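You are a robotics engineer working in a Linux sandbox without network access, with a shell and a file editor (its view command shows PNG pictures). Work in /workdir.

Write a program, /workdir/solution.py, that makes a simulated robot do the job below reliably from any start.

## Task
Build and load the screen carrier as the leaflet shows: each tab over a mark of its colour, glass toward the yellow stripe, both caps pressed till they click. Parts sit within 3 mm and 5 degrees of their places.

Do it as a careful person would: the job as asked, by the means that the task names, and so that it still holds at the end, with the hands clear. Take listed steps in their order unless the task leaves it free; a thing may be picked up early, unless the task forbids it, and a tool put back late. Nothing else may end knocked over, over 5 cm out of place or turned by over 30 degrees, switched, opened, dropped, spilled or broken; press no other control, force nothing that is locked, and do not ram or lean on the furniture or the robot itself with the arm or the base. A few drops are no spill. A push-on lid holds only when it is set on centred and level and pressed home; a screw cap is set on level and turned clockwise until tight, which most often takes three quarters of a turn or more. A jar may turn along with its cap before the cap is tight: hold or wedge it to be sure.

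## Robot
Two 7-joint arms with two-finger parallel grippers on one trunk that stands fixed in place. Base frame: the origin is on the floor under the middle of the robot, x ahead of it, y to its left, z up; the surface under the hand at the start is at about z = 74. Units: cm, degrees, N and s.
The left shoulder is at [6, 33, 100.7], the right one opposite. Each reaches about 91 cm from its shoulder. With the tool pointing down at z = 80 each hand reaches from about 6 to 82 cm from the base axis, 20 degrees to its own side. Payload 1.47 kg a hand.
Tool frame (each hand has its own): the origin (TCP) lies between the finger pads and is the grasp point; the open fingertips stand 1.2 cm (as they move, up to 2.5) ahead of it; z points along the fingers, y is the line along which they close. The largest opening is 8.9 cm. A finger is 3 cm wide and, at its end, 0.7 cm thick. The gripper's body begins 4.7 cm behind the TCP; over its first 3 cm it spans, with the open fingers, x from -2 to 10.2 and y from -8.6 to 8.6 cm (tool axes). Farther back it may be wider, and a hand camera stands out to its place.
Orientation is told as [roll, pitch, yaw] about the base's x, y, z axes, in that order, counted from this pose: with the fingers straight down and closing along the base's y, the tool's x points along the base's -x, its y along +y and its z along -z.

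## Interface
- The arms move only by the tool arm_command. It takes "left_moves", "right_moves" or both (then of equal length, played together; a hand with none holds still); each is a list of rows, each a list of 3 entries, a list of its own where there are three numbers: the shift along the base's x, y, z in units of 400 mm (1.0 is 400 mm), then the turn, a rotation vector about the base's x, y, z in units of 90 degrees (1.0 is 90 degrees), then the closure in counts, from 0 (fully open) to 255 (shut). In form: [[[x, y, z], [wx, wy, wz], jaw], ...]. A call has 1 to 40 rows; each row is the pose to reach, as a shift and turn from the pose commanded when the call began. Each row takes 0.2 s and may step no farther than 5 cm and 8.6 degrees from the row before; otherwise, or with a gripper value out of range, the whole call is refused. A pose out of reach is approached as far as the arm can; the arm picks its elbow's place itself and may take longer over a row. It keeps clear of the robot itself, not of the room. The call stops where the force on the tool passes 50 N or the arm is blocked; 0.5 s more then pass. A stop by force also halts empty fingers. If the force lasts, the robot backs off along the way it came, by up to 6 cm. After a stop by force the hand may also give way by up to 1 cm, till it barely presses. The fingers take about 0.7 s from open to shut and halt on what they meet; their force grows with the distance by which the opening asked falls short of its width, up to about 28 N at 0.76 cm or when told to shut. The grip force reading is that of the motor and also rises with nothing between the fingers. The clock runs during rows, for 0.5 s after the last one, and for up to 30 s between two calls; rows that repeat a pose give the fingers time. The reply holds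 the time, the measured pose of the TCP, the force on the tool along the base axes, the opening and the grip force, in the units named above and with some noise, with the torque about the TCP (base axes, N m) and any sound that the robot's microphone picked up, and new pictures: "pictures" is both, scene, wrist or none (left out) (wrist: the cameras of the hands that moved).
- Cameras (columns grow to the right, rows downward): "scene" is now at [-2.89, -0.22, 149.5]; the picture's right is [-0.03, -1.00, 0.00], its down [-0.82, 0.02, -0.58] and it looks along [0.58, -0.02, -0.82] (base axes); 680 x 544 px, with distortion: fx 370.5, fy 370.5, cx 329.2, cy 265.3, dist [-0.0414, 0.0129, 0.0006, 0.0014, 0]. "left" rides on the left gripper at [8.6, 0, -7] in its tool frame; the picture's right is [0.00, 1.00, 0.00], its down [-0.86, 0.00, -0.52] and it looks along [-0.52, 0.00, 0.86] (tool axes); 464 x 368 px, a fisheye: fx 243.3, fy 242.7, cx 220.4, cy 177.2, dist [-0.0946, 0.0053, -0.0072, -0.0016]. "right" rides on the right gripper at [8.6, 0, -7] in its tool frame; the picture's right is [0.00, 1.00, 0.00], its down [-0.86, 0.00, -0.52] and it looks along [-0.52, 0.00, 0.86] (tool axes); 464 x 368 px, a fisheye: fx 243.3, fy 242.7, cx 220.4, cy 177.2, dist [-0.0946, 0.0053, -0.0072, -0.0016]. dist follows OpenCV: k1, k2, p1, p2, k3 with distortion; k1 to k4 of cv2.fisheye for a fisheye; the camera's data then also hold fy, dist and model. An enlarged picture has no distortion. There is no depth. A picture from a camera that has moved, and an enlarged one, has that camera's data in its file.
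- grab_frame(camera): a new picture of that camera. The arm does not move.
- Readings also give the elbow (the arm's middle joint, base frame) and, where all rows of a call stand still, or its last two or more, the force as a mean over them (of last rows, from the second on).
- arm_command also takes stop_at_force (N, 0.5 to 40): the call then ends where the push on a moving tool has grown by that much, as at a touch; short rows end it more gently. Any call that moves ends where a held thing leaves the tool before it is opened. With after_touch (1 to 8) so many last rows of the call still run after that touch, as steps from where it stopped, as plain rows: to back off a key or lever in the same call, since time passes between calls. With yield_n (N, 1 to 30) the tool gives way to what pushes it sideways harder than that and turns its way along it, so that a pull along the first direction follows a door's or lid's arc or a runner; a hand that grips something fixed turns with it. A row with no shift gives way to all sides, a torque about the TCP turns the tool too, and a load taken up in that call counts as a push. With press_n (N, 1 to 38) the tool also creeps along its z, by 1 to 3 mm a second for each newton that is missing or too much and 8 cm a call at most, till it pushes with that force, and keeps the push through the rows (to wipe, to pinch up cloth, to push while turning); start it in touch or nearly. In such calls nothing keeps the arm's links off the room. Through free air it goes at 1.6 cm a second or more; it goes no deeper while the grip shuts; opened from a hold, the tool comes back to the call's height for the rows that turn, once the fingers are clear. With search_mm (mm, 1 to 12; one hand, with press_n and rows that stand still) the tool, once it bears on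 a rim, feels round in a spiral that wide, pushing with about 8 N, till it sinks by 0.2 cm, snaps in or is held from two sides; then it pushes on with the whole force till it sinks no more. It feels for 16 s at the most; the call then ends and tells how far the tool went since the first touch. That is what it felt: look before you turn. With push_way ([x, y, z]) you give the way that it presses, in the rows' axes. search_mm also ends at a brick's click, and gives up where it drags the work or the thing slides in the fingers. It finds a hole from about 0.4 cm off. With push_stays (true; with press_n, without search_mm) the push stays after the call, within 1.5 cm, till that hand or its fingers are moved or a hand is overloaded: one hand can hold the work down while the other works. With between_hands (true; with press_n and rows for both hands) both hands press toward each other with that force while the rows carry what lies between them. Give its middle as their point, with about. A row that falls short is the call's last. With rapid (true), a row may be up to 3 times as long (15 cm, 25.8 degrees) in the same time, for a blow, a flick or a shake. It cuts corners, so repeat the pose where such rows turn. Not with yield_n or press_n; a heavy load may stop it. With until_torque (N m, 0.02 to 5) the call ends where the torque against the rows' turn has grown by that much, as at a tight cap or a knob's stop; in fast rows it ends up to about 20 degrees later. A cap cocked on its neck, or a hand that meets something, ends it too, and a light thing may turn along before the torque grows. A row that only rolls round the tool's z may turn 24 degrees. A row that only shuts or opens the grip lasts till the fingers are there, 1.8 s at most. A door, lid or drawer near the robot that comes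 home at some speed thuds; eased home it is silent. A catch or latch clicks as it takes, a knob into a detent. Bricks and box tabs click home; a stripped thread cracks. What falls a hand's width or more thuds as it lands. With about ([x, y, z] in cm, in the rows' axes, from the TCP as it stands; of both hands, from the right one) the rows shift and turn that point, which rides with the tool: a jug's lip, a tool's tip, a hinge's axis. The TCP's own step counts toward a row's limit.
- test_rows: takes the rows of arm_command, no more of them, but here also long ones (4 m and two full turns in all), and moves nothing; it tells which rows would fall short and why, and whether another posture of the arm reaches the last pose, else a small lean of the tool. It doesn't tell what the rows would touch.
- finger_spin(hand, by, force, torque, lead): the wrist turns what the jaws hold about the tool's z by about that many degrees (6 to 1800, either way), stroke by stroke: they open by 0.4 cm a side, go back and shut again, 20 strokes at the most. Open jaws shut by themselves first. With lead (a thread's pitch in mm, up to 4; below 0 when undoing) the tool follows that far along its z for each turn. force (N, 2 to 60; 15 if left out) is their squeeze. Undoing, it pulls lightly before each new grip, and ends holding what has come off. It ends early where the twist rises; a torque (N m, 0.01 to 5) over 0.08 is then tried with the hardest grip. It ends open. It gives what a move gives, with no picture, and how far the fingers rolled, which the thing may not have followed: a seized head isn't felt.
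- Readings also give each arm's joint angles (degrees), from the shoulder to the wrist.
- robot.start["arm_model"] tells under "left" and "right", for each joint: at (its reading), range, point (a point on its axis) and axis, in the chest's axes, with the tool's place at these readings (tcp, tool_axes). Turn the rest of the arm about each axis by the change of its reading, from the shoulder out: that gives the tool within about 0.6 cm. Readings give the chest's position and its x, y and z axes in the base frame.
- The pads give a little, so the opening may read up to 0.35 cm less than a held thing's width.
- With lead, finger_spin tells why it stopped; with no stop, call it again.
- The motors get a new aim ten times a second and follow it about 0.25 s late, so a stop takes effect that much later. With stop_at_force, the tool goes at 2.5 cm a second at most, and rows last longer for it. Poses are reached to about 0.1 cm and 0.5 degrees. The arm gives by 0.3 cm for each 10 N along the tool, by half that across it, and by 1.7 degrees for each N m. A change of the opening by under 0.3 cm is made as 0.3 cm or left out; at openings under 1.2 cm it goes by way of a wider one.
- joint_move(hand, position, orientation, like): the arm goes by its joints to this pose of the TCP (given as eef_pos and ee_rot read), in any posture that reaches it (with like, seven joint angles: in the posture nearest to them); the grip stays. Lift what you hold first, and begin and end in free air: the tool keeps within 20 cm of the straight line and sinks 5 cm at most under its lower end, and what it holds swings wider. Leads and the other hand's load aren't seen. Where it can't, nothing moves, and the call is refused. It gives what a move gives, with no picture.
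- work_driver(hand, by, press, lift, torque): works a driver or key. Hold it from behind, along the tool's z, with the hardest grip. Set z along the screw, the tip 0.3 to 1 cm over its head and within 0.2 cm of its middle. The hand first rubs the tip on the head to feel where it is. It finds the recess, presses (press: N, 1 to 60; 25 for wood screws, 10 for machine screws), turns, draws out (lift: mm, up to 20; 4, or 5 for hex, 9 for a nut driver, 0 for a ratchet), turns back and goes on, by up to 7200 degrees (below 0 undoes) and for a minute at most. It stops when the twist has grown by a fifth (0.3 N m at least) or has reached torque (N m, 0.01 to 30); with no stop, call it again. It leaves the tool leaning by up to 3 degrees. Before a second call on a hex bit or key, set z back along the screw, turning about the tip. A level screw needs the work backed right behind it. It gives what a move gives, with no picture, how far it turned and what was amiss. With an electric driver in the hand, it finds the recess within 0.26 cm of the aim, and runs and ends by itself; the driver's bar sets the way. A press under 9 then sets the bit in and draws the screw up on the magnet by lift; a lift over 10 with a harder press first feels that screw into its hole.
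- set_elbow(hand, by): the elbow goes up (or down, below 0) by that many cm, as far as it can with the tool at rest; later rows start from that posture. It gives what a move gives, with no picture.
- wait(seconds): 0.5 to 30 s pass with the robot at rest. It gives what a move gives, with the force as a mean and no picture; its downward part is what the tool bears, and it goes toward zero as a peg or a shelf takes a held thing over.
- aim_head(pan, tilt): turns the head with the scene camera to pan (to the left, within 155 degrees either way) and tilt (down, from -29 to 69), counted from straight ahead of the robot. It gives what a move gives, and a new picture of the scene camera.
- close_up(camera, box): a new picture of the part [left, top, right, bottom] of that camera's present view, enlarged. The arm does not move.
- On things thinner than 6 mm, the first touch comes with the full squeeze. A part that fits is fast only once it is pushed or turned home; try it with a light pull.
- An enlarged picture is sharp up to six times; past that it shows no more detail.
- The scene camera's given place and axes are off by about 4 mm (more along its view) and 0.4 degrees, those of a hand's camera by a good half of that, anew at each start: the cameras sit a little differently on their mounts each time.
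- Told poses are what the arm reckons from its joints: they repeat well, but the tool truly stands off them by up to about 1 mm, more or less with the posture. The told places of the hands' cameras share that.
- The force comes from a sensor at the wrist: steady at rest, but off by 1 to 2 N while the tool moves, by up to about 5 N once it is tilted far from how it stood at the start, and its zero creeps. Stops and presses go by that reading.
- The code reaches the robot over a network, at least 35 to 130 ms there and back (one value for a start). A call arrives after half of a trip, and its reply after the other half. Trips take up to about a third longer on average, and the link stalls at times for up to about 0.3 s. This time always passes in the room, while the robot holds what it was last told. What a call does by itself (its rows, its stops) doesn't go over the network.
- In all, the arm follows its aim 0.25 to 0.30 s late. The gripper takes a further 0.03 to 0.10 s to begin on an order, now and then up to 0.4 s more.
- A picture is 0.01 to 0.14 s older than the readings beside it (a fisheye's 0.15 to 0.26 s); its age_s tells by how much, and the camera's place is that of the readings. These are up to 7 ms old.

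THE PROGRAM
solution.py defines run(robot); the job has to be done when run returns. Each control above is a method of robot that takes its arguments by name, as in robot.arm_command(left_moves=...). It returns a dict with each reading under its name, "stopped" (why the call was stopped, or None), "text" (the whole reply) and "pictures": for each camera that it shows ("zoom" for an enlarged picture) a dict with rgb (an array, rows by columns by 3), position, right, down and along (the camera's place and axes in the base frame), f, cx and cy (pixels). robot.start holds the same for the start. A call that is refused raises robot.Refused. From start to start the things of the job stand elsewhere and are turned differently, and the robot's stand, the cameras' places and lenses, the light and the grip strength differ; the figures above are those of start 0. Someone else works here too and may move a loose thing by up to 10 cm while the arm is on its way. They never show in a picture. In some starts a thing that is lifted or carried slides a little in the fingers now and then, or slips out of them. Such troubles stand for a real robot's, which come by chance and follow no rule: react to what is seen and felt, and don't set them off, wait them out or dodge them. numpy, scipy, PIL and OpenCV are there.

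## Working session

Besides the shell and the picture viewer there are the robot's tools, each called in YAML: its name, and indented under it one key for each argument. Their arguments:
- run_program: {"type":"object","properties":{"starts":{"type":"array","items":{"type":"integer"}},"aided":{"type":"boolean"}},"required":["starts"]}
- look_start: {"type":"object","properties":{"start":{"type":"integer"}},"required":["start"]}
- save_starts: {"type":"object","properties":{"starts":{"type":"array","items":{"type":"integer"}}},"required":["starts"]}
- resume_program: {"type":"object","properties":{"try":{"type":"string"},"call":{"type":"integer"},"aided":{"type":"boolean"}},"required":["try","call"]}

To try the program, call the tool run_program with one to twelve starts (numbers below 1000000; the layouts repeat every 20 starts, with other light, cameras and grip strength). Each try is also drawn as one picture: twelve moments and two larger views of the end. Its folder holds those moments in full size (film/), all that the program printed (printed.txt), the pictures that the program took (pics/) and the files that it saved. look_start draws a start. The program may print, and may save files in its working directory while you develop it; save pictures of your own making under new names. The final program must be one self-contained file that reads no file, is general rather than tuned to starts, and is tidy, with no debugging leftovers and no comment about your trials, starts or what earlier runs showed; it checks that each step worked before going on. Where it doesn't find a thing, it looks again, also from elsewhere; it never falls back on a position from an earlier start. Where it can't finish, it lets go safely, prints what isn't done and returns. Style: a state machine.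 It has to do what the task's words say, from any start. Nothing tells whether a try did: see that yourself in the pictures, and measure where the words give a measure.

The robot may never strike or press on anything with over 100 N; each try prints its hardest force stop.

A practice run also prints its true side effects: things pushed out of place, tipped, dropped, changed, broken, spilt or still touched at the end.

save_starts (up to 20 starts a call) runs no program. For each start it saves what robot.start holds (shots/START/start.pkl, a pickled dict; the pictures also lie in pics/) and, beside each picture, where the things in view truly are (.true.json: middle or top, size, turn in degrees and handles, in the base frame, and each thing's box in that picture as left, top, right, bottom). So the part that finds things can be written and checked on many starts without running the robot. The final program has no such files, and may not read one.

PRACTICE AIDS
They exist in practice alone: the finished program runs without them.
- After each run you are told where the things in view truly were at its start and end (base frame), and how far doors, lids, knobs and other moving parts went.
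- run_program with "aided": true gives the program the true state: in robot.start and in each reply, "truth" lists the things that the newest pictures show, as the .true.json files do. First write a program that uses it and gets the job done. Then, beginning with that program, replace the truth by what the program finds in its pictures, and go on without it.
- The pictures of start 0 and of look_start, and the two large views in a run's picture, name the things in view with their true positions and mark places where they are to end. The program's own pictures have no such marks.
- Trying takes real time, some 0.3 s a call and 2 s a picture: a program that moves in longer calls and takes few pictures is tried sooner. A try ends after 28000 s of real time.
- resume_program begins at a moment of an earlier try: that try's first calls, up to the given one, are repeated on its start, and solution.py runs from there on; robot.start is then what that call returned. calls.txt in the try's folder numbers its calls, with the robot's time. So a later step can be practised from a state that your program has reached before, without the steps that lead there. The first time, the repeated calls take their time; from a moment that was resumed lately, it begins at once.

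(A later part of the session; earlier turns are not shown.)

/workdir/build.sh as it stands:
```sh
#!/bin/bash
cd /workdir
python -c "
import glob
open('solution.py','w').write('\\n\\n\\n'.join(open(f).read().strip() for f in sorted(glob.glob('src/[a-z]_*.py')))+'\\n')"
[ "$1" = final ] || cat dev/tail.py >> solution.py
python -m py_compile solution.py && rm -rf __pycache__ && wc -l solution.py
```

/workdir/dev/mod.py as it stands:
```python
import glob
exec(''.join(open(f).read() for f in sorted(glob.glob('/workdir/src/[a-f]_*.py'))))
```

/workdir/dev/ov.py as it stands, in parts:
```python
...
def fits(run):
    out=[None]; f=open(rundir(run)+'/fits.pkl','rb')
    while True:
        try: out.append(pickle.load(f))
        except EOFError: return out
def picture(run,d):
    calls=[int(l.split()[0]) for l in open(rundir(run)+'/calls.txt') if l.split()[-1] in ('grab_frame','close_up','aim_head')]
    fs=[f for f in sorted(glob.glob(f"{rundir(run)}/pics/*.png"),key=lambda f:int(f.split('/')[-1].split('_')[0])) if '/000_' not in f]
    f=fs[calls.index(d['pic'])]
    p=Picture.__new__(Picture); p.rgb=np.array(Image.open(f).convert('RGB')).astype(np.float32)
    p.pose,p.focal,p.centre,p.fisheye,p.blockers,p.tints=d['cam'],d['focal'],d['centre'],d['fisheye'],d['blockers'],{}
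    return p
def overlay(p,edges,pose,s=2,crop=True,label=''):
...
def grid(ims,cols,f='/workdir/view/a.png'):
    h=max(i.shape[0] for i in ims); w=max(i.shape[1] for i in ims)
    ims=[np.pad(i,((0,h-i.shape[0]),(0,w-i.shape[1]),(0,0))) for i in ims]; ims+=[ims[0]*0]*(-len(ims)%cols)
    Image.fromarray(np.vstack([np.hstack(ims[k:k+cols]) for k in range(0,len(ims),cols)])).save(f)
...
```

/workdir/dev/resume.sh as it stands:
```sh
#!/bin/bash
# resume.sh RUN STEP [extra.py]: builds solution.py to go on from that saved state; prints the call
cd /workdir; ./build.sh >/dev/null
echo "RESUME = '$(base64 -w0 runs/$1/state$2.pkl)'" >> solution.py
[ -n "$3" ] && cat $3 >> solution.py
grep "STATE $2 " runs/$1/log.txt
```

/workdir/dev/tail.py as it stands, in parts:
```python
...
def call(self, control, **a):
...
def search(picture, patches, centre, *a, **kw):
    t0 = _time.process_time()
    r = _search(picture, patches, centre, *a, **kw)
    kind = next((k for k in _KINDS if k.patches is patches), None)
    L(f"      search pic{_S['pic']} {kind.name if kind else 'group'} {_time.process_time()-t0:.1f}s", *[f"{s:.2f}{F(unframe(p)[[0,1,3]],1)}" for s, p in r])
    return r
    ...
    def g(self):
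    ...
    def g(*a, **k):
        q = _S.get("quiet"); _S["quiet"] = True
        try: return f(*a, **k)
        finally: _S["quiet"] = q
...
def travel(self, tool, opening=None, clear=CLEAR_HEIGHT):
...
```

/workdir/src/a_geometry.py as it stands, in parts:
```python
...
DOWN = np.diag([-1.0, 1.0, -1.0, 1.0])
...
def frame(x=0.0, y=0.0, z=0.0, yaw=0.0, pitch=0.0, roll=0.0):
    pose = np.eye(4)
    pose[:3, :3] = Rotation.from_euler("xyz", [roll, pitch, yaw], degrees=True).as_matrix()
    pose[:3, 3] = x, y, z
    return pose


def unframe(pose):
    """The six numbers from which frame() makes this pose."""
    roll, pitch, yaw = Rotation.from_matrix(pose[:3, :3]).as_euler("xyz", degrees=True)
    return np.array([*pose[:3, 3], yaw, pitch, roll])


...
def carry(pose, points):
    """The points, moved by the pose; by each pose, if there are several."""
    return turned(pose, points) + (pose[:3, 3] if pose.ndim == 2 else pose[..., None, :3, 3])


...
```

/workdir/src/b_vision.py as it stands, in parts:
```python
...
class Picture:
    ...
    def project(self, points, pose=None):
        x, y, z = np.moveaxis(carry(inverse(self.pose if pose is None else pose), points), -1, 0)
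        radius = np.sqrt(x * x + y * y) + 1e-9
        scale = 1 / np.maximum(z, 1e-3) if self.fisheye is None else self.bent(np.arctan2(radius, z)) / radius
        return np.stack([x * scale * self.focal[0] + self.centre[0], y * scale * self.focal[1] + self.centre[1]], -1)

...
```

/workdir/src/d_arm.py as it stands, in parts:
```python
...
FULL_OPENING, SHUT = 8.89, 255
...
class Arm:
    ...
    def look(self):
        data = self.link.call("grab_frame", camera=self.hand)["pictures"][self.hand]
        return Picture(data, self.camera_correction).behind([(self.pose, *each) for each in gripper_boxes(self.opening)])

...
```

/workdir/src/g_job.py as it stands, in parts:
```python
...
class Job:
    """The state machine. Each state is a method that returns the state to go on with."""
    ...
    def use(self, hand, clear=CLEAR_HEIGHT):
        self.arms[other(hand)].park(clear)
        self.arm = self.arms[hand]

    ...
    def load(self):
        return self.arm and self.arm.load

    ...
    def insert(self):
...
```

```bash
cd /workdir && cat > dev/capstat.py <<'EOF'
import sys,re,glob
for pre in sys.argv[1:]:
  for d in sorted(glob.glob(f'/workdir/runs/{pre}*')):
    L=open(d+'/log.txt').read().split('\n'); 
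    for i,l in enumerate(L):
        if l.startswith('insert cap'):
            out=[]; 
            pl=next(x for x in L[i::-1] if x.startswith('      plan')); tilt=pl.split('] [')[-1].split()
            home=86+float(tilt[2])
            for m in L[i+1:i+16]:
                if m.startswith(('choose','align','recover')): out.append(m.split()[0]); break
                p=re.search(r'n\d+ \[(\S+) (\S+) (\S+)\]',m)
                if p and 'stop_at_force\': 10' in m: out.append(f"feel {float(p[3])-home:.2f}"+('*' if 'force changed' in m else ''))
                if p and 'search_mm' in m: out.append(f"search {float(p[3])-home:.2f} "+re.search(r'touch: (\[.*?\])',m+'touch: []')[1]+(' SNAP' if 'snap' in m else ''))
                s=re.search(r'cap sup (\S+)',m)
                if s: out.append('sits '+s[1])
            print(d[-7:].strip('start_'),'off',tilt[0],'tilt',tilt[4],*out,sep=' | ')
EOF
python dev/capstat.py 043 044
```

```text
100 | off | 0.0 | tilt | 0.0 | feel 0.14 | sits 0.91
100 | off | 0.0 | tilt | 0.0 | feel 0.15 | sits 0.91
101 | off | 0.0 | tilt | 0.0 | feel 0.10 | sits 0.97
101 | off | 0.0 | tilt | 15.0 | feel 0.00 | sits 0.94
102 | off | 0.0 | tilt | 0.0 | feel 0.97* | search 0.11 [-0.05, 0.01, -0.85] | sits 1.00
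102 | off | 0.6 | tilt | 15.0 | feel -0.01 | sits 0.91
103 | off | 0.0 | tilt | 0.0 | feel 0.09 | sits 0.94
103 | off | 0.0 | tilt | 15.0 | feel 0.80* | search 0.03 [0.02, -0.04, -0.8] | sits 0.97
104 | off | 0.0 | tilt | 15.0 | feel 0.95* | search 0.11 [0.01, -0.12, -0.85] | sits 0.97
104 | off | 0.0 | tilt | 0.0 | feel 0.08 | sits 0.94
105 | off | 0.0 | tilt | 0.0 | feel 0.09 | sits 0.94
105 | off | 0.0 | tilt | 0.0 | feel 0.13 | sits 1.00
106 | off | 0.0 | tilt | 0.0 | feel 0.11 | sits 0.84
106 | off | 0.0 | tilt | 0.0 | feel 0.11 | sits 0.88
107 | off | -0.2 | tilt | 15.0 | feel 0.01 | sits 0.94
107 | off | 1.2 | tilt | 30.0 | feel 0.79* | search -0.03 [0.04, 0.06, -0.83] | sits 1.00
109 | off | -0.6 | tilt | 15.0 | feel 1.02* | search 0.02 [-0.03, -0.09, -0.02] | sits 0.81
109 | off | 0.0 | tilt | 0.0 | feel 0.12 | sits 0.91
77 | off | 0.0 | tilt | 0.0 | feel 1.07* | search 0.11 [-0.57, 0.13, -0.95] | sits 0.56
77 | off | 0.6 | tilt | 15.0 | feel 0.98* | search 0.06 [-0.5, 0.07, -0.94] | sits 0.69
108 | off | -0.6 | tilt | 15.0 | feel 0.97* | search 0.00 [-0.33, -0.31, -0.02] | sits 0.91
108 | off | 0.0 | tilt | 0.0 | feel 0.93* | search 0.06 [-0.16, -0.33, -0.01] | sits 0.91
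110 | off | -1.4 | tilt | 15.0 | feel 0.03 | sits 0.84
110 | off | 0.0 | tilt | 0.0 | feel 0.92* | search 0.09 [-0.04, -0.01, -0.79] | sits 0.94
111 | off | -0.3 | tilt | 15.0 | feel 0.07 | sits 0.94
111 | off | -2.4 | tilt | 40.0 | feel 0.94* | search -0.08 [-0.54, -0.75, -0.17] | recover
112 | off | 0.0 | tilt | 0.0 | feel 0.83* | search 0.01 [-0.08, -0.13, -0.81] | sits 0.41 | recover
113 | off | 0.0 | tilt | 0.0 | feel 1.06* | search 1.06 [0.04, 0.16, 0.02] | align
113 | off | 0.0 | tilt | 0.0 | feel 1.01* | search 0.10 [0.13, -0.05, -0.78] | sits 0.59
113 | off | 0.0 | tilt | 0.0 | feel -0.04 | sits 0.72
114 | off | 0.0 | tilt | 0.0 | feel 0.18 | sits 0.91
114 | off | 0.0 | tilt | 0.0 | feel 0.88* | search 0.07 [-0.11, -0.01, -0.81] | sits 0.94
115 | off | -0.6 | tilt | 15.0 | feel 0.85* | search 0.00 [-0.24, -0.17, -0.02] | sits 0.84
115 | off | 0.0 | tilt | 0.0 | feel 0.93* | search 0.13 [-0.04, 0.0, -0.83] | sits 0.97
116 | off | 0.0 | tilt | 0.0 | feel 1.02* | search 0.11 [-0.09, -0.06, -0.94] | sits 0.91
116 | off | 1.2 | tilt | 40.0 | feel 0.07 | sits 1.00
118 | off | 0.0 | tilt | 0.0 | feel 0.07 | sits 1.00
118 | off | 0.0 | tilt | 0.0 | feel 0.21 | sits 0.88
119 | off | 0.0 | tilt | 0.0 | feel 0.07 | sits 1.00
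119 | off | 0.0 | tilt | 0.0 | feel 1.05* | search 0.11 [-0.29, 0.22, -0.94] | sits 0.88
```

```bash
cd /workdir && ls runs/044_start112/pics | grep -E "^39[0-9]" ; grep -n "cap sup 0.5[69]\|cap sup 0.69" runs/043_start77/log.txt runs/044_start113/log.txt | cut -c1-200; ls dev
```

```text
391_left.json
391_left.png
398_left.json
398_left.png
runs/043_start77/log.txt:520:      fit80 pic277 cap sup 0.56 of 32 moved [0.11 -0.04 -0.04 0.00 0.19 -0.00] at [47.60 -7.37 85.96 -99.52] truth [-0.05 -0.11 0.09] -6.5 tilt 0
runs/043_start77/log.txt:572:      fit88 pic309 cap sup 0.69 of 32 moved [0.04 -0.05 0.01 0.00 0.15 -0.00] at [50.63 11.29 86.01 -99.48] truth [0.01 -0.13 0.04] 72.5 tilt 0
runs/044_start113/log.txt:603:      fit89 pic318 cap sup 0.59 of 32 moved [0.08 -0.04 0.10 0.00 0.00 0.00] at [49.10 -14.37 86.10 -90.72] truth [-0.07 0.10 -0.05] 9.7 tilt 0
brief.sh
capshow.py
capstat.py
cases.py
e1.py
e2.py
e3.py
e4.py
e5.py
e6.py
e7.py
e8.py
ed.py
exp.py
exp2.py
exp3.py
firsts.py
handshow.py
hazard.py
held.py
ins.py
lg.sh
lib0.py
lib1.py
mod.py
montage.py
ov.py
pic.py
reach.py
rect.py
redrop.py
resume.sh
salv.sh
sheet.py
show.py
summ.py
surv.py
t_cal.py
t_cal2.py
t_cal3.py
t_cap.py
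t_clash.py
t_col.py
t_crowd.py
t_fall.py
t_gain.py
t_hand.py
t_hold.py
t_hook.py
t_lines.py
t_one.py
t_pass.py
t_plan.py
t_plan2.py
t_plan3.py
t_post.py
t_rect.py
t_salv.py
t_scr.py
t_search.py
t_shove.py
t_z.py
tail.py
tally.sh
```

```bash
cd /workdir && ls runs/044_start112/pics | wc -l; ls runs/044_start112/pics | sort -n | tail -70 | grep png | tr '\n' ' '; cat dev/ov.py; head -c 600 runs/044_start112/pics/391_left.json
```

```text
262
423_right.png 432_right.png 439_right.png 442_scene.png 443_zoom.png 444_zoom.png 445_zoom.png 447_left.png 449_left.png 452_left.png 454_left.png 456_scene.png 457_zoom.png 458_zoom.png 459_zoom.png 461_left.png 463_left.png 465_left.png 467_left.png 470_scene.png 471_zoom.png 472_zoom.png 473_zoom.png 475_left.png 477_left.png 480_left.png 482_left.png 485_scene.png 486_zoom.png 487_zoom.png 488_zoom.png 490_left.png 492_left.png 494_left.png 496_left.png # overlay of logged fits: ov.py RUN k,k,k [scale] [cols]
import sys,glob,pickle; sys.path.insert(0,'/workdir/dev')
from mod import *
from PIL import Image
def rundir(r): return sorted(glob.glob(f'/workdir/runs/{r}*'))[0]
def fits(run):
    out=[None]; f=open(rundir(run)+'/fits.pkl','rb')
    while True:
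        try: out.append(pickle.load(f))
        except EOFError: return out
def picture(run,d):
    calls=[int(l.split()[0]) for l in open(rundir(run)+'/calls.txt') if l.split()[-1] in ('grab_frame','close_up','aim_head')]
    fs=[f for f in sorted(glob.glob(f"{rundir(run)}/pics/*.png"),key=lambda f:int(f.split('/')[-1].split('_')[0])) if '/000_' not in f]
    f=fs[calls.index(d['pic'])]
    p=Picture.__new__(Picture); p.rgb=np.array(Image.open(f).convert('RGB')).astype(np.float32)
    p.pose,p.focal,p.centre,p.fisheye,p.blockers,p.tints=d['cam'],d['focal'],d['centre'],d['fisheye'],d['blockers'],{}
    return p
def overlay(p,edges,pose,s=2,crop=True,label=''):
    im=cv2.resize(p.rgb.astype(np.uint8),None,fx=s,fy=s,interpolation=cv2.INTER_CUBIC)
    m=match_edges(p,edges,pose,0.04); pl=moved_edges(edges,pose)
    clean=(pl[:,12]==0)|(np.sum((pl[:,:3]-p.pose[:3,3])*pl[:,6:9],1)>0)
    P=pl[clean&p.sees(pl[:,:3]),:3]
    px=lambda uv:tuple(np.round((uv+.5)*s-.5).astype(int))
    for uv in p.project(P): cv2.circle(im,px(uv),1,(255,0,0),-1)
    if len(m.points):
        for uv,e in zip(p.project(carry(pose,m.points)),m.misses(pose)): cv2.circle(im,px(uv),1,(0,255,0) if abs(e)<1 else (255,255,0),-1)
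    cv2.putText(im,label,(4,16),0,.6,(255,0,255),2)
    return im
def grid(ims,cols,f='/workdir/view/a.png'):
    h=max(i.shape[0] for i in ims); w=max(i.shape[1] for i in ims)
    ims=[np.pad(i,((0,h-i.shape[0]),(0,w-i.shape[1]),(0,0))) for i in ims]; ims+=[ims[0]*0]*(-len(ims)%cols)
    Image.fromarray(np.vstack([np.hstack(ims[k:k+cols]) for k in range(0,len(ims),cols)])).save(f)
if __name__=='__main__':
    run=sys.argv[1]; Fs=fits(run); s=float(sys.argv[3]) if len(sys.argv)>3 else 2
    grid([overlay(picture(run,Fs[int(k)]),Fs[int(k)]['edges'],Fs[int(k)]['pose'],s,label=k) for k in sys.argv[2].split(',')],int(sys.argv[4]) if len(sys.argv)>4 else 2)
{"position": [70.76, 17.02, 97.02], "right": [-0.1465, -0.9892, -0.0012], "down": [-0.8489, 0.125, 0.5135], "along": [-0.5078, 0.0763, -0.8581], "f": 243.3, "cx": 220.4, "cy": 177.2, "fy": 242.7, "dist": [-0.0946, 0.0053, -0.0072, -0.0016], "model": "fisheye", "age_s": 0.19}
```

```bash
cd /workdir && cat > dev/capsit.py <<'EOF'
import sys; sys.path.insert(0,'/workdir/dev')
from ov import *
ims=[]
for a in sys.argv[1:]:
    run,k=a.split(':'); d=fits(run)[int(k)]; p=picture(run,d)
    im=overlay(p,d['edges'],d['pose'],5,label='')
    c=(p.project(d['pose'][:3,3])*5).astype(int); raw=cv2.resize(p.rgb.astype(np.uint8),None,fx=5,fy=5,interpolation=cv2.INTER_CUBIC)
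    s=np.s_[max(0,c[1]-190):c[1]+190,max(0,c[0]-190):c[0]+190]
    ims.append(np.vstack([raw[s],im[s]]))
grid(ims,len(ims))
EOF
python dev/capsit.py 044_start112:89 043_start77:80 044_start113:89
```

```text
(no output)
```

View /workdir/view/a.png

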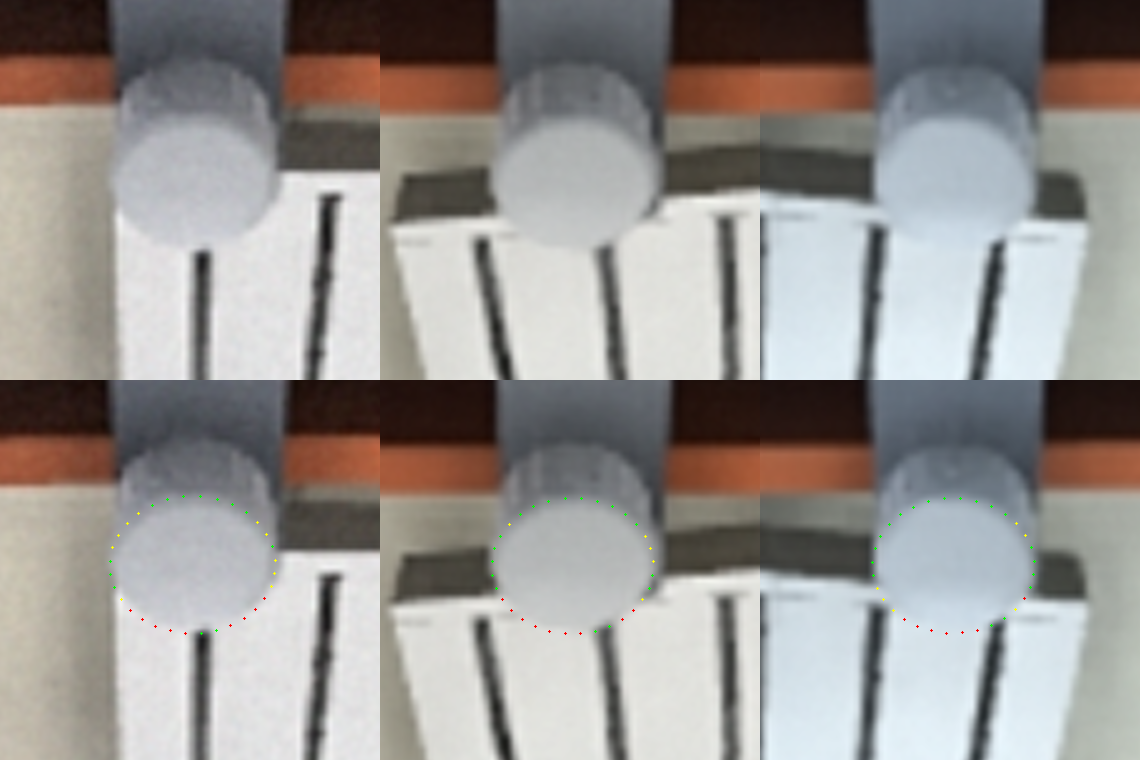

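```bash
cd /workdir && cat > /tmp/t.py <<'EOF'
import pickle,glob,numpy as np,sys
sys.path.insert(0,'/workdir/dev')
from mod import *
class U(pickle.Unpickler):
    def persistent_load(s,p): return p
for d in sorted(glob.glob('/workdir/runs/04[34]*')):
    b=U(open(d+'/state12.pkl','rb')).load()['bench']
    print(d[-3:], None if b['leaflet'] is None else unframe(b['leaflet'])[:4].round(1), 'rack', b['rack'] is not None, end=' | ')
    print([l.strip()[:90] for l in open(d+'/log.txt') if 'leaflet' in l or ('search' in l and 'group' in l and False)][:1])
EOF
python /tmp/t.py; cat dev/mod.py; grep -n "search pic" runs/044_start111/log.txt | head -24 | cut -c1-150
```

```text
100 [72.7  5.6 74.   0. ] rack True | []
101 [ 78.1   1.9  74.  -12. ] rack True | []
102 [82.6  5.1 74.   2. ] rack True | []
103 [ 79.3  -8.9  74.  -12. ] rack True | []
104 [77.9 -1.1 74.  -2. ] rack True | []
105 [75.5  9.4 74.  -8. ] rack True | []
106 [ 78.5   1.5  74.  -12. ] rack True | []
107 [87.8 15.4 74.   8. ] rack True | []
109 [78.   6.8 74.   0. ] rack True | []
t77 [ 74.6   3.2  74.  -16. ] rack True | []
108 [91.7 -0.2 74.   6. ] rack True | []
110 [86.9  3.6 74.   0. ] rack True | []
111 [87.2  4.2 74.  -8. ] rack True | []
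112 [90.  10.7 74.   2. ] rack True | []
113 [ 67.   -1.3  74.  -12. ] rack True | []
114 [83.7 13.3 74.  -2. ] rack True | []
115 [ 80.   14.3  74.  -12. ] rack True | []
116 [ 91.   -9.7  74.  -12. ] rack True | []
118 [77.8  6.5 74.  10. ] rack True | []
119 [81.9 -9.  74.  -8. ] rack True | []
import glob
exec(''.join(open(f).read() for f in sorted(glob.glob('/workdir/src/[a-f]_*.py'))))
9:      search pic9 group 0.2s 0.91[65.6 -4.4 15.0]
13:      search pic11 base 0.0s 0.96[65.6 -4.4 15.7]
16:      search pic13 base 0.0s 0.98[65.6 -4.2 15.7]
19:      search pic15 base 0.0s 1.00[65.8 -4.6 15.7]
22:      search pic17 base 0.0s 1.04[65.8 -4.6 14.7]
25:      search pic19 base 0.0s 1.03[66.0 -4.4 15.7]
28:      search pic21 base 0.0s 1.03[66.0 -4.4 14.7]
32:      search pic24 base 0.0s 1.03[66.1 -4.2 15.6]
35:      search pic26 base 0.0s 1.04[66.1 -4.2 15.6]
38:      search pic28 base 0.0s 0.96[65.9 -4.2 15.6]
41:      search pic30 base 0.0s 1.03[65.9 -4.2 15.6]
44:      search pic32 base 0.0s 1.03[65.9 -4.6 15.6]
48:      search pic35 base 0.0s 1.03[65.9 -4.4 15.6]
54:      search pic40 base 0.1s 1.00[65.9 -4.3 15.7]
56:      search pic40 group 0.3s 0.82[88.7 4.0 -8.0]
57:      search pic40 screen holder 1.2s 0.20[71.0 -30.0 -92.0] 0.15[62.3 -3.3 118.0] 0.12[97.1 -56.1 90.0] 0.12[62.9 -28.8 82.0]
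58:      search pic40 side panel 0.3s 0.82[68.6 19.8 180.0] 0.80[68.3 23.4 180.0]
59:      search pic40 cross rail 0.2s 0.73[68.9 12.6 0.0] 0.73[69.2 16.5 0.0]
60:      search pic40 keeper bar 0.3s 0.99[60.2 41.7 134.0]
61:      search pic40 cap 0.2s 1.04[56.6 -32.8 0.0] 1.04[73.4 -45.0 0.0]
69:      search pic46 group 0.0s 0.88[60.7 -5.1 15.7]
76:      search pic48 group 0.2s 0.74[71.1 -30.0 -92.5]
94:      search pic59 side panel 0.2s 1.02[68.9 19.7 -178.0]
96:      search pic59 side panel 0.2s 1.02[68.9 19.8 3.0]
```

```bash
cd /workdir && awk '/STATE 12/{on=1} on' runs/043_start77/log.txt | sed 's/ M \[[^]]*\]//; s/J\[[^]]*\]//; s/  */ /g' | grep -v "search pic\|aim_head" | cut -c1-190 | head -38
```

```text
STATE 12 call 257
choose cap step 12
 #258 t474 l n23 [35.99 57.00 102.05] [0.1 -0.2 -140.0] F [0.4 -0.4 0.0] o 8.88 
 plan right 0.0 [0.0 0.0 1.0 -150.0 0.0 0.0] [0.0 0.0 0.9 0.0 0.0 0.0]
find_part cap step 12
 #259 t480 r n24 [64.57 -9.22 89.18] [0.3 0.1 -149.9] F [-0.2 0.1 0.2] o 8.88 
 fit75 pic260 cap sup 1.00 of 32 moved [-0.10 0.09 0.00 0.00 0.00 0.00] at [64.60 -9.41 75.70 0.00] truth [-0.20 0.01 -0.05] 25.0 tilt 0
grasp cap step 12
 #261 t482 r n2 [64.56 -9.22 89.19] [0.3 0.1 -149.9] F [-0.3 0.1 0.4] o 4.05 
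 #262 t484 r n6 [64.48 -9.42 79.16] [0.1 -0.1 -149.9] F [-0.2 0.0 0.3] o 4.05 
 #263 t484 r n1 [64.63 -9.42 79.21] [0.1 -0.1 -149.9] F [0.0 0.0 0.3] o 4.05 
 #264 t486 r n6 [64.64 -9.45 76.68] [0.1 -0.1 -149.9] F [-0.1 0.2 0.5] o 4.05 {'stop_at_force': 6.0} 
 #265 t488 r n2 [64.63 -9.46 76.66] [0.1 -0.1 -149.9] F [-0.3 0.1 0.3] o 2.16 
 #266 t489 r n3 [64.68 -9.45 78.67] [0.1 -0.1 -150.0] F [-0.2 0.4 0.0] o 2.16 
align cap step 12
 #267 t492 r n14 [47.64 -7.47 93.35] [0.2 -0.1 -99.3] F [0.0 0.5 0.2] o 2.16 
 #268 t494 r n6 [47.60 -7.50 90.82] [0.2 -0.1 -99.3] F [-0.3 0.4 0.3] o 2.16 {'stop_at_force': 4.5} 
 held truth: rel [0.10 0.01 -0.01] yaw -5.7 tilt 0 own 0
 load moved [-0.00 0.00 0.00 0.00 0.00 0.00] truth [0.10 0.01 -0.01] -5.7 tilt 0
 fit76 pic269 group sup 0.89 of 187 moved [-0.19 0.12 0.00 -0.11 0.00 0.00] at [49.28 1.97 74.00 -99.53] 
 fit77 pic269 cross rail sup 1.00 of 58 moved [0.02 0.00 0.00 -0.08 0.00 0.00] at [47.74 -7.30 83.30 -9.61] truth [-0.13 -0.13 0.00] -0.4 tilt 0
 fit78 pic269 cross rail sup 0.00 of 0 moved [-0.00 -0.00 0.00 0.00 0.00 0.00] at [50.84 11.24 83.30 -9.53] truth [-0.24 0.02 0.00] 0.5 tilt 0
insert cap step 12
 #270 t495 r n3 [47.74 -7.30 88.88] [0.2 -0.1 -99.3] F [-0.2 0.4 0.2] o 2.16 
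 #271 t497 r n7 [47.91 -7.32 87.97] [0.2 -0.1 -99.4] F [-0.2 0.0 0.7] o 2.16 {'stop_at_force': 10.0} row 6 (right hand): force changed by as much as was asked; the command 
 #272 t510 r n2 [47.36 -7.13 87.01] [0.5 -0.6 -99.1] F [0.0 -0.3 2.1] o 2.16 {'press_n': 10.0, 'search_mm': 4.0, 'push_way': [0.0, 0.0, -1.0]} row 2 (right hand): it sank and bears again, or
 short ok
release cap step 12
 #273 t511 r n2 [47.43 -7.14 86.97] [0.5 -0.6 -99.1] F [-0.5 0.4 0.4] o 3.15 
 #274 t512 r n3 [47.39 -7.10 89.53] [0.5 -0.6 -99.1] F [0.0 0.3 0.1] o 3.15 
check cap step 12
 #275 set_elbow {'hand': 'right', 'by': 20.0} t513 [47.41 -7.13 89.53] 
 #276 t514 r n3 [47.46 -7.17 92.52] [0.5 -0.4 -99.1] F [0.0 0.1 0.4] o 8.88 
 fit79 pic277 group sup 0.93 of 196 moved [-0.02 -0.07 0.00 0.01 0.00 0.00] at [49.22 2.00 74.00 -99.52] 
 fit80 pic277 cap sup 0.56 of 32 moved [0.11 -0.04 -0.04 0.00 0.19 -0.00] at [47.60 -7.37 85.96 -99.52] truth [-0.05 -0.11 0.09] -6.5 tilt 0
secure cap step 12
 #278 set_elbow {'hand': 'right', 'by': 20.0} t515 [47.45 -7.17 92.50] 
 #279 t518 r n6 [47.81 -7.28 89.49] [0.0 0.2 -105.1] F [-0.1 0.4 0.5] o 0.0 
```

```bash
cd /workdir && cat > dev/scrstat.py <<'EOF'
import sys,re,glob
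for pre in sys.argv[1:]:
  for d in sorted(glob.glob(f'/workdir/runs/{pre}*')):
    L=open(d+'/log.txt').read().split('\n'); seq={}
    for i,l in enumerate(L):
        m=re.match(r'insert \w+ screen step (\d+)',l)
        if m:
            h=next(x for x in L[i::-1] if 'held truth' in x); g=re.search(r'rel \[(.*?)\] yaw (\S+) tilt (\S+) own (\S+)',h)
            res=next(x for x in L[i:] if 'short' in x or x.startswith('recover'))
            seq.setdefault(m[1],[]).append(f"[{g[1]}] t{g[3]}/{g[4]} {'ok' if 'ok' in res else 'X'}")
    for k,v in seq.items():
        if len(v)>1: print(d[-3:],k,' ; '.join(v))
EOF
python dev/scrstat.py 043 044 | cut -c1-300
```

```text
100 8 [-0.22 -0.03 0.05] t0/0 X ; [-0.30 -0.04 0.02] t0/0 X ; [-0.26 -0.02 0.01] t0/0 X ; [0.04 0.02 0.17] t1/1 ok
101 4 [0.10 0.01 -0.02] t0/0 X ; [0.07 -0.06 0.01] t0/1 ok
101 10 [-0.08 -0.06 -0.06] t0/0 X ; [-0.07 -0.01 0.10] t0/0 ok
103 4 [0.07 0.04 -0.07] t0/0 X ; [0.00 0.01 0.04] t2/0 X ; [-0.06 0.04 0.02] t2/0 ok
103 6 [-0.02 -0.03 -0.01] t0/0 X ; [0.01 -0.02 -0.02] t1/0 X ; [-0.10 -0.03 -0.03] t3/1 ok
107 8 [-0.06 0.02 0.07] t0/0 X ; [-0.02 0.04 0.02] t1/1 ok
109 4 [0.14 0.03 -0.03] t0/0 X ; [0.08 0.05 -0.09] t2/0 X ; [0.11 0.05 -0.00] t3/0 X ; [0.03 0.07 0.05] t0/0 X ; [0.06 0.04 0.05] t0/0 X ; [0.03 0.06 0.03] t0/0 X ; [0.04 0.02 0.04] t1/0 X ; [0.03 0.01 0.01] t0/0 ok
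109 5 [0.11 0.09 -0.06] t0/0 X ; [0.15 0.09 -0.09] t0/0 X ; [0.15 0.08 0.01] t1/1 X ; [0.05 0.15 -0.27] t0/0 ok
109 6 [0.16 0.03 -0.26] t1/0 X ; [0.11 0.01 -0.22] t1/1 X ; [0.06 0.03 -0.23] t1/1 X ; [0.12 0.06 0.14] t1/0 ok
109 7 [-0.05 0.11 -0.65] t1/0 X ; [-0.01 0.03 -0.63] t0/1 ok
109 9 [0.12 0.09 -0.03] t0/0 X ; [0.10 0.06 -0.00] t0/0 X ; [0.09 0.02 -0.05] t1/0 X ; [0.13 0.07 -0.53] t0/0 ok
109 10 [-0.04 0.07 -0.28] t0/0 X ; [-0.06 0.08 -0.20] t2/0 X ; [-0.04 0.06 -0.23] t3/1 X ; [0.09 0.06 0.22] t2/2 ok
108 8 [-0.18 0.04 -0.03] t0/0 X ; [-0.19 0.01 -0.04] t0/0 ok
110 8 [0.15 0.00 0.09] t0/0 X ; [0.07 -0.00 0.04] t1/1 X ; [0.09 -0.03 0.08] t0/0 ok
110 9 [0.07 0.01 -0.22] t0/0 X ; [0.02 0.03 -0.33] t1/1 ok
112 7 [-0.01 -0.04 0.04] t0/0 X ; [-0.07 -0.07 -0.03] t0/0 X ; [-0.02 0.02 0.03] t0/0 X ; [-0.02 0.01 -0.18] t1/1 X ; [0.06 -0.07 -0.05] t1/1 ok
112 8 [0.01 0.02 0.15] t0/0 X ; [0.08 -0.06 0.14] t1/0 ok
112 10 [0.17 0.02 0.03] t0/0 X ; [0.14 0.03 0.02] t0/0 X ; [0.17 -0.06 -0.01] t0/0 ok
113 5 [0.19 -0.04 -0.00] t0/0 X ; [0.16 -0.01 0.02] t1/1 ok
113 7 [-0.08 0.00 -0.03] t0/0 X ; [-0.10 -0.05 0.05] t0/0 X ; [-0.10 -0.00 0.00] t2/2 ok
113 8 [0.14 0.01 -0.02] t0/0 X ; [0.17 -0.04 0.02] t1/1 X ; [0.11 -0.02 -0.07] t1/1 ok
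113 10 [-0.06 -0.00 0.02] t0/0 X ; [-0.03 0.00 -0.01] t0/0 X ; [-0.08 -0.02 0.02] t0/0 ok
114 6 [-0.08 0.00 -0.01] t0/0 X ; [-0.07 0.03 -0.05] t1/1 ok
114 9 [-0.12 0.03 0.09] t0/1 X ; [-0.15 -0.01 -0.03] t0/1 X ; [-0.11 0.06 -0.01] t2/1 ok
116 6 [-0.16 -0.03 -0.07] t0/0 X ; [-0.12 -0.07 -0.00] t1/1 X ; [-0.13 -0.06 -0.02] t1/1 X ; [-0.01 -0.03 0.03] t1/1 ok
116 9 [-0.20 -0.03 0.01] t0/0 X ; [-0.21 -0.06 -0.03] t0/0 X ; [-0.26 -0.04 0.04] t1/0 X ; [-0.07 0.01 -0.00] t0/0 ok
118 5 [0.34 0.06 0.00] t0/0 X ; [0.28 -0.01 0.00] t0/0 ok
119 10 [-0.17 -0.04 -0.03] t0/0 X ; [-0.17 0.00 -0.01] t0/0 X ; [-0.18 -0.02 0.04] t0/0 X ; [-0.01 0.04 0.12] t0/0 ok
```

```bash
cd /workdir && awk '/STATE 4 /{on=1} /STATE 5 /{on=0} on' runs/043_start109/log.txt | sed 's/J\[[^]]*\]//; s/  */ /g; s/row \([0-9]*\) (.*/row\1/; s/{.stop_at_force.: \([0-9.]*\)}/saf\1/' | grep -v "search pic\|aim_head\|load moved\|^align\|AGAIN" | cut -c1-150 | head -70; grep -n "cameras" runs/043_start109/log.txt
```

```text
STATE 4 call 107
choose red screen step 4
 #108 t195 l n23 [35.98 56.94 102.03] [0.2 -0.1 -140.1] F [0.3 0.1 0.1] M [-0.02 0.05 -0.01] o 1.72 
 plan right 0.4 [-0.4 0.0 1.0 180.0 10.0 0.0] [-0.4 0.0 1.0 180.0 10.0 0.0]
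find_screen red screen step 4
 #109 t200 r n19 [57.72 -23.31 89.14] [0.1 10.1 -104.0] F [0.1 -0.4 -0.1] M [0.06 0.01 0.01] o 1.48 
 fit33 pic110 group sup 0.73 of 144 moved [0.04 0.08 0.00 0.00 0.00 0.00] at [58.77 -20.16 74.00 -104.25] 
 fit34 pic110 red screen sup 0.92 of 24 moved [-0.04 -0.12 0.00 -0.00 0.00 0.00] at [64.50 -21.65 82.00 75.75] truth [0.24 0.06 -0.05] 0.2 tilt 0
grasp red screen step 4
 #111 t202 r n2 [57.71 -23.32 89.14] [0.0 10.0 -104.0] F [0.0 -0.5 -0.1] M [0.07 0.01 0.00] o 1.48 
 #112 t204 r n8 [64.36 -22.08 85.67] [-0.1 10.0 -104.5] F [-0.1 -0.5 -0.2] M [0.08 0.00 -0.01] o 1.48 
 #113 t206 r n6 [64.39 -22.06 83.00] [-0.1 10.0 -104.5] F [-0.2 -0.5 0.0] M [0.06 -0.02 0.00] o 1.48 saf6.0 
 #114 t207 r n2 [64.29 -22.05 83.01] [0.0 10.0 -104.5] F [0.3 -0.5 0.0] M [0.09 -0.02 -0.01] o 0.28 
 #115 t208 r n3 [64.26 -22.06 85.04] [-0.1 10.0 -104.5] F [-0.1 -0.5 -0.6] M [0.05 -0.01 -0.01] o 0.28 
 #116 t212 r n16 [66.30 4.47 92.77] [0.0 10.0 -90.9] F [0.2 -0.7 -0.4] M [0.09 0.04 -0.01] o 0.28 
 #117 t214 r n6 [66.32 4.52 90.29] [0.0 10.0 -90.9] F [0.1 -0.3 -0.5] M [0.03 0.01 0.00] o 0.28 saf4.5 
 held truth: rel [0.14 0.03 -0.03] yaw 0.9 tilt 0 own 0
 fit35 pic118 group sup 0.95 of 409 moved [0.03 -0.14 0.00 -0.04 0.00 0.00] at [59.18 4.87 74.00 -0.63] 
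insert red screen step 4
 #119 t215 r n2 [66.36 4.69 90.67] [0.0 6.4 -90.5] F [0.2 -0.5 -0.5] M [0.06 0.05 0.01] o 0.28 
 #120 t218 r n25 [66.38 4.68 88.91] [0.4 9.0 -90.5] F [0.2 -2.4 0.6] M [-0.17 -0.01 0.02] o 0.28 saf4.5 row11
 #121 t219 r n3 [66.35 4.87 90.67] [-0.1 10.0 -90.6] F [0.2 -0.3 -0.6] M [0.05 0.04 0.01] o 0.28 
 short STUCK
 #122 t221 r n3 [66.37 4.49 92.72] [-0.1 13.5 -90.6] F [-0.1 -0.6 -0.7] M [0.07 0.00 -0.01] o 0.28 
 #123 t222 r n3 [66.42 4.42 92.80] [-0.1 10.3 -90.6] F [0.2 -0.5 -0.7] M [0.07 0.04 0.01] o 0.28 
 #124 t224 r n6 [66.35 4.36 90.35] [-0.1 10.3 -90.6] F [0.1 -0.3 -0.7] M [0.05 0.02 0.00] o 0.28 saf4.5 
 held truth: rel [0.08 0.05 -0.09] yaw 0.6 tilt 2 own 0
 fit36 pic125 group sup 0.68 of 418 moved [-0.03 0.09 0.00 -0.05 0.00 0.00] at [59.15 4.96 74.00 -0.68] 
insert red screen step 4
 #126 t225 r n2 [66.32 4.73 90.72] [0.0 6.5 -90.6] F [0.2 -0.5 -0.6] M [0.06 0.05 0.00] o 0.28 
 #127 t228 r n25 [66.34 4.76 88.85] [0.3 9.2 -90.6] F [0.4 -1.8 0.6] M [-0.31 0.02 0.01] o 0.28 saf4.5 row12
 #128 t229 r n3 [66.28 4.96 90.58] [0.2 10.2 -90.6] F [0.2 -0.3 -0.6] M [0.02 0.02 0.00] o 0.28 
 short STUCK
 #129 t230 r n3 [66.35 4.60 92.73] [0.1 13.5 -90.6] F [-0.1 -0.5 -0.7] M [0.06 -0.01 0.00] o 0.28 
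 #130 t232 r n3 [66.36 4.42 92.77] [0.1 10.1 -90.6] F [0.2 -0.4 -0.6] M [0.05 0.04 0.01] o 0.28 
 #131 t233 r n6 [66.34 4.44 90.26] [0.0 10.1 -90.6] F [0.0 -0.7 -0.5] M [0.08 0.02 0.00] o 0.28 saf4.5 
 held truth: rel [0.11 0.05 -0.00] yaw 0.6 tilt 3 own 0
 fit37 pic132 group sup 0.69 of 417 moved [0.01 -0.01 0.00 0.04 0.00 0.00] at [59.17 4.94 74.00 -0.64] 
insert red screen step 4
 #133 t234 r n2 [66.29 4.74 90.66] [0.1 6.6 -90.7] F [0.2 -0.4 -0.7] M [0.05 0.04 0.00] o 0.28 
 #134 t238 r n25 [66.28 4.61 88.72] [0.3 9.4 -90.7] F [0.1 -2.7 0.7] M [-0.26 0.04 0.02] o 0.28 saf4.5 row12
 #135 t239 r n4 [66.26 4.83 90.79] [-0.1 10.1 -90.6] F [0.4 0.0 -0.5] M [0.00 0.07 0.01] o 0.28 
 short STUCK
inspect red screen step 4
 #136 t242 r n12 [59.16 -9.88 106.09] [-0.1 0.1 -90.2] F [0.4 -0.1 -0.2] M [0.01 0.08 0.00] o 0.28 
 held truth: rel [0.10 0.05 0.11] yaw 0.2 tilt 13 own 10
 held truth: rel [0.10 0.05 0.11] yaw 0.2 tilt 13 own 10
 hand1 0.80/121 moved [0.1 0.1 -0.1 0.4 3.1 -0.7] truth [0.14 0.00 0.19] -0.3
 #139 t249 r n22 [59.21 -9.82 106.05] [0.1 0.0 105.6] F [0.5 -0.1 -0.4] M [0.00 0.08 -0.01] o 0.28 
 #140 t251 r n5 [59.20 -9.89 106.01] [0.1 -0.1 90.0] F [0.5 -0.2 -0.2] M [0.01 0.08 0.01] o 0.28 
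 held truth: rel [-0.06 0.01 0.06] yaw 0.0 tilt 13 own 10
 held truth: rel [-0.06 0.01 0.06] yaw 0.0 tilt 13 own 10
 hand2 0.65/269 moved [0.2 0.1 -0.1 0.5 2.9 0.5] truth [-0.14 -0.07 0.10] -0.5
 in hand [-0.7 0.0 1.0 180.0 13.0 0.0] truth [-0.07 0.01 0.12] 0.0 -> align
 #143 t258 r n22 [65.77 2.96 96.07] [-3.0 11.6 -106.9] F [-0.2 -0.5 -0.5] M [0.05 -0.02 0.00] o 0.28 
 #144 t260 r n5 [66.35 4.25 92.85] [0.0 13.0 -91.1] F [0.0 -0.4 -1.0] M [0.05 0.00 0.01] o 0.28 
 #145 t262 r n6 [66.36 4.22 90.35] [0.0 13.0 -90.6] F [-0.2 -0.7 -0.7] M [0.09 -0.01 0.00] o 0.28 saf4.5 
 held truth: rel [0.03 0.07 0.05] yaw 0.6 tilt 0 own 0
 fit38 pic146 group sup 0.81 of 418 moved [-0.02 0.44 0.00 0.35 0.00 0.00] at [59.16 5.39 74.00 -0.28] 
insert red screen step 4
 #147 t263 r n2 [66.41 5.05 90.76] [0.0 9.4 -90.2] F [0.2 -0.4 -0.6] M [0.05 0.04 0.01] o 0.28 
 #148 t268 r n25 [66.48 4.62 86.11] [-0.2 12.5 -90.7] F [-0.3 -1.8 -0.9] M [-0.07 0.04 -0.02] o 0.28 saf4.5 row20
 #149 t269 r n6 [66.45 4.79 90.83] [-0.2 13.0 -90.2] F [-0.1 -0.6 -0.9] M [0.09 0.00 -0.01] o 0.28 
 short STUCK
 #150 t270 r n3 [66.34 4.74 92.92] [-0.2 12.9 -90.2] F [-0.2 -0.5 -0.8] M [0.07 -0.02 0.00] o 0.28 
 #151 t272 r n6 [66.35 4.70 90.35] [-0.2 12.9 -90.3] F [-0.3 -0.4 -0.8] M [0.06 -0.04 0.00] o 0.28 saf4.5 
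 held truth: rel [0.06 0.04 0.05] yaw 0.3 tilt 0 own 0
 fit39 pic152 group sup 0.77 of 406 moved [-0.03 0.09 0.00 -0.23 0.00 0.00] at [59.12 5.47 74.00 -0.51] 
insert red screen step 4
 #153 t274 r n2 [66.36 5.04 90.77] [-0.3 9.7 -90.3] F [0.0 -0.3 -0.7] M [0.04 0.01 0.00] o 0.28 
48:      cameras [-0.20 -0.03 0.28 -0.01 -0.04 0.00] [-0.06 0.01 -0.39 -0.55 0.35 -0.34] [59.14 4.92 74.00 -0.68 0.00 0.00]
```

```bash
cd /workdir && cat > dev/scrstop.py <<'EOF'
import sys,re,glob,numpy as np
tot=0;first=0
for pre in sys.argv[1:]:
  for d in sorted(glob.glob(f'/workdir/runs/{pre}*')):
    try: L=open(d+'/log.txt').read().split('\n')
    except: continue
    seq={}
    for i,l in enumerate(L):
        m=re.match(r'insert \w+ screen step (\d+)',l)
        if m:
            j=next((k for k in range(i,len(L)) if 'stop_at_force' in L[k]),None)
            if j is None: continue
            v=lambda s,key:np.array(re.search(key+r'\[(.*?)\]',s)[1].split(),float)
            a,b=L[j-1],L[j]
            lift=v(b,r'n\d+ ')[2]-v(a,r'n\d+ ')[2]+6.7
            yaw=np.radians(v(b,r'\] ')[2]); pl=next(x for x in L[i::-1] if x.startswith('      plan')); flip=abs(float(pl.split('] [')[-1].split()[3]))>90
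            ax=np.array([np.cos(yaw),np.sin(yaw),0])*(-1 if flip else 1); ay=np.cross([0,0,1],ax)
            F=v(b,'F ')-v(a,'F '); M=v(b,'M ')-v(a,'M ')
            res=next((x for x in L[i:] if 'short' in x or x.startswith('recover')),'')
            seq.setdefault(m[1],[]).append('ok' if 'ok' in res else f"h{lift:.1f} Fa{F@ax:+.1f} Fc{F@ay:+.1f} Mp{M@ay:+.2f} Mz{M[2]:+.2f}")
    for k,v in seq.items():
        tot+=1; first+=len(v)>1
        if len(v)>1 and '-q' not in sys.argv: print(d[-3:],k,' | '.join(v))
print(first,'of',tot)
EOF
python dev/scrstop.py 043 044 | cut -c1-250; for r in 02 030 031 040 041; do python dev/scrstop.py $r -q; done
```

```text
100 8 h2.5 Fa+2.4 Fc-0.7 Mp-0.19 Mz+0.01 | h2.2 Fa+3.0 Fc-0.6 Mp-0.08 Mz+0.01 | h4.8 Fa+0.0 Fc-0.5 Mp-0.00 Mz-0.02 | ok
101 4 h4.9 Fa+0.3 Fc-0.3 Mp+0.05 Mz+0.00 | ok
101 10 h5.0 Fa+0.1 Fc-0.1 Mp+0.02 Mz+0.00 | ok
103 4 h4.8 Fa-1.6 Fc+0.4 Mp+0.40 Mz+0.00 | h4.7 Fa-1.6 Fc+0.3 Mp+0.32 Mz+0.00 | ok
103 6 h4.8 Fa-2.2 Fc+0.4 Mp+0.23 Mz-0.02 | h4.7 Fa+0.0 Fc-0.3 Mp+0.00 Mz+0.00 | ok
107 8 h4.8 Fa+0.1 Fc+0.0 Mp+0.01 Mz+0.00 | ok
109 4 h4.9 Fa-1.9 Fc-0.0 Mp+0.23 Mz+0.01 | h4.8 Fa-1.3 Fc-0.2 Mp+0.37 Mz+0.01 | h4.8 Fa-2.3 Fc+0.1 Mp+0.31 Mz+0.02 | h2.0 Fa-1.4 Fc+0.5 Mp+0.12 Mz-0.03 | h5.2 Fa-1.8 Fc-0.6 Mp+0.04 Mz-0.05 | h5.1 Fa-1.4 Fc-0.1 Mp+0.07 Mz-0.01 | h5.5 Fa-0.8 Fc-0.3 Mp+
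109 5 h5.2 Fa-0.8 Fc+0.1 Mp+0.04 Mz+0.02 | h5.1 Fa-0.9 Fc-0.0 Mp-0.01 Mz+0.02 | h5.1 Fa-0.6 Fc-0.1 Mp+0.01 Mz+0.02 | ok
109 6 h4.9 Fa-2.0 Fc-0.2 Mp+0.26 Mz+0.03 | h5.0 Fa+0.1 Fc+0.0 Mp+0.02 Mz+0.00 | h5.4 Fa-0.4 Fc-0.7 Mp+0.13 Mz+0.01 | ok
109 7 h5.1 Fa-2.1 Fc+0.2 Mp+0.27 Mz+0.03 | ok
109 9 h4.9 Fa+0.1 Fc-0.2 Mp+0.04 Mz+0.00 | h4.9 Fa+0.0 Fc-0.6 Mp-0.01 Mz-0.03 | h4.9 Fa-0.4 Fc+0.1 Mp+0.03 Mz+0.02 | ok
109 10 h5.0 Fa-0.2 Fc-0.2 Mp-0.03 Mz+0.00 | h4.8 Fa+0.1 Fc-0.1 Mp+0.03 Mz+0.00 | h4.9 Fa-1.1 Fc-0.1 Mp+0.32 Mz+0.02 | ok
108 8 h4.8 Fa+0.0 Fc-0.1 Mp+0.00 Mz+0.01 | ok
110 8 h4.9 Fa+0.1 Fc-0.1 Mp-0.01 Mz+0.01 | h4.9 Fa-0.3 Fc-0.2 Mp+0.08 Mz-0.01 | ok
110 9 h5.0 Fa-0.9 Fc+0.0 Mp-0.04 Mz-0.01 | ok
112 7 h5.1 Fa-0.7 Fc-0.2 Mp+0.02 Mz-0.01 | h5.1 Fa-1.0 Fc+0.0 Mp+0.02 Mz+0.02 | h4.9 Fa-2.3 Fc+0.2 Mp+0.22 Mz+0.04 | h4.8 Fa-0.7 Fc-0.3 Mp+0.06 Mz-0.01 | ok
112 8 h5.2 Fa+0.6 Fc+0.3 Mp-0.02 Mz-0.02 | ok
112 10 h5.1 Fa+0.4 Fc-0.1 Mp+0.16 Mz+0.00 | h5.2 Fa-1.7 Fc+0.1 Mp+0.11 Mz+0.01 | ok
113 5 h4.8 Fa-0.0 Fc+0.2 Mp+0.01 Mz+0.01 | ok
113 7 h4.9 Fa-0.0 Fc+0.2 Mp-0.01 Mz+0.02 | h4.8 Fa+0.2 Fc+0.4 Mp+0.03 Mz+0.03 | ok
113 8 h4.9 Fa-0.5 Fc+0.2 Mp+0.01 Mz+0.01 | h5.0 Fa-0.3 Fc+0.2 Mp+0.01 Mz-0.01 | ok
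113 10 h4.9 Fa-0.0 Fc+0.1 Mp-0.00 Mz-0.01 | h5.0 Fa-1.0 Fc+0.1 Mp+0.02 Mz+0.00 | ok
114 6 h5.0 Fa-1.1 Fc-0.7 Mp+0.01 Mz-0.01 | ok
114 9 h4.7 Fa+0.1 Fc-0.1 Mp+0.03 Mz-0.01 | h5.0 Fa-1.3 Fc-0.3 Mp+0.13 Mz-0.01 | ok
116 6 h4.7 Fa-0.3 Fc-0.1 Mp-0.08 Mz-0.01 | h4.7 Fa+0.3 Fc-0.1 Mp-0.02 Mz-0.04 | h4.8 Fa-0.2 Fc-0.1 Mp-0.02 Mz-0.02 | ok
116 9 h4.8 Fa-0.6 Fc-0.5 Mp+0.10 Mz+0.01 | h4.8 Fa-1.2 Fc-1.2 Mp+0.51 Mz-0.03 | h4.9 Fa-2.0 Fc-0.7 Mp+0.19 Mz+0.05 | ok
118 5 h4.8 Fa-1.8 Fc+0.8 Mp+0.23 Mz+0.03 | ok
119 10 h3.2 Fa+1.9 Fc-0.9 Mp-0.13 Mz+0.00 | h2.5 Fa+3.4 Fc-0.2 Mp-0.14 Mz+0.01 | h4.8 Fa-0.2 Fc-0.8 Mp+0.11 Mz+0.03 | ok
28 of 140
21 of 121
0 of 0
8 of 32
0 of 0
7 of 35
```

```bash
cd /workdir && cat > /tmp/x.py <<'EOF'
def choose(self):
    b = self.bench; self.use("right"); arm = self.arm
    pan = b.base @ b.built[0].pose
    for k, (eye, tgt) in enumerate((((1.2, 9.0, 7.0), (0, 0, -0.3)), ((0.0, 9.0, 1.5 + 6), (0, 0, -0.3)), ((7.0, 5.0, 8.0), (0, 0, -0.3)))):
        pass
    target = carry(pan, (0, 0.2, -0.3))
    for dz, back in ((0.0, 0.0), (0.0, 3.0)):
        tool = pan @ frame(0, 0.5 + back, 4.0 + dz, -90) @ DOWN
        arm.travel(tool, FULL_OPENING)
        p = arm.look(); c = p.project(target)
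        self.link.call("close_up", camera="right", box=[int(c[0] - 60), int(c[1] - 45), int(c[0] + 60), int(c[1] + 45)])
Job.choose = choose
EOF
dev/resume.sh 043_start109 4 /tmp/x.py
```

```text
STATE 4 call 107
```

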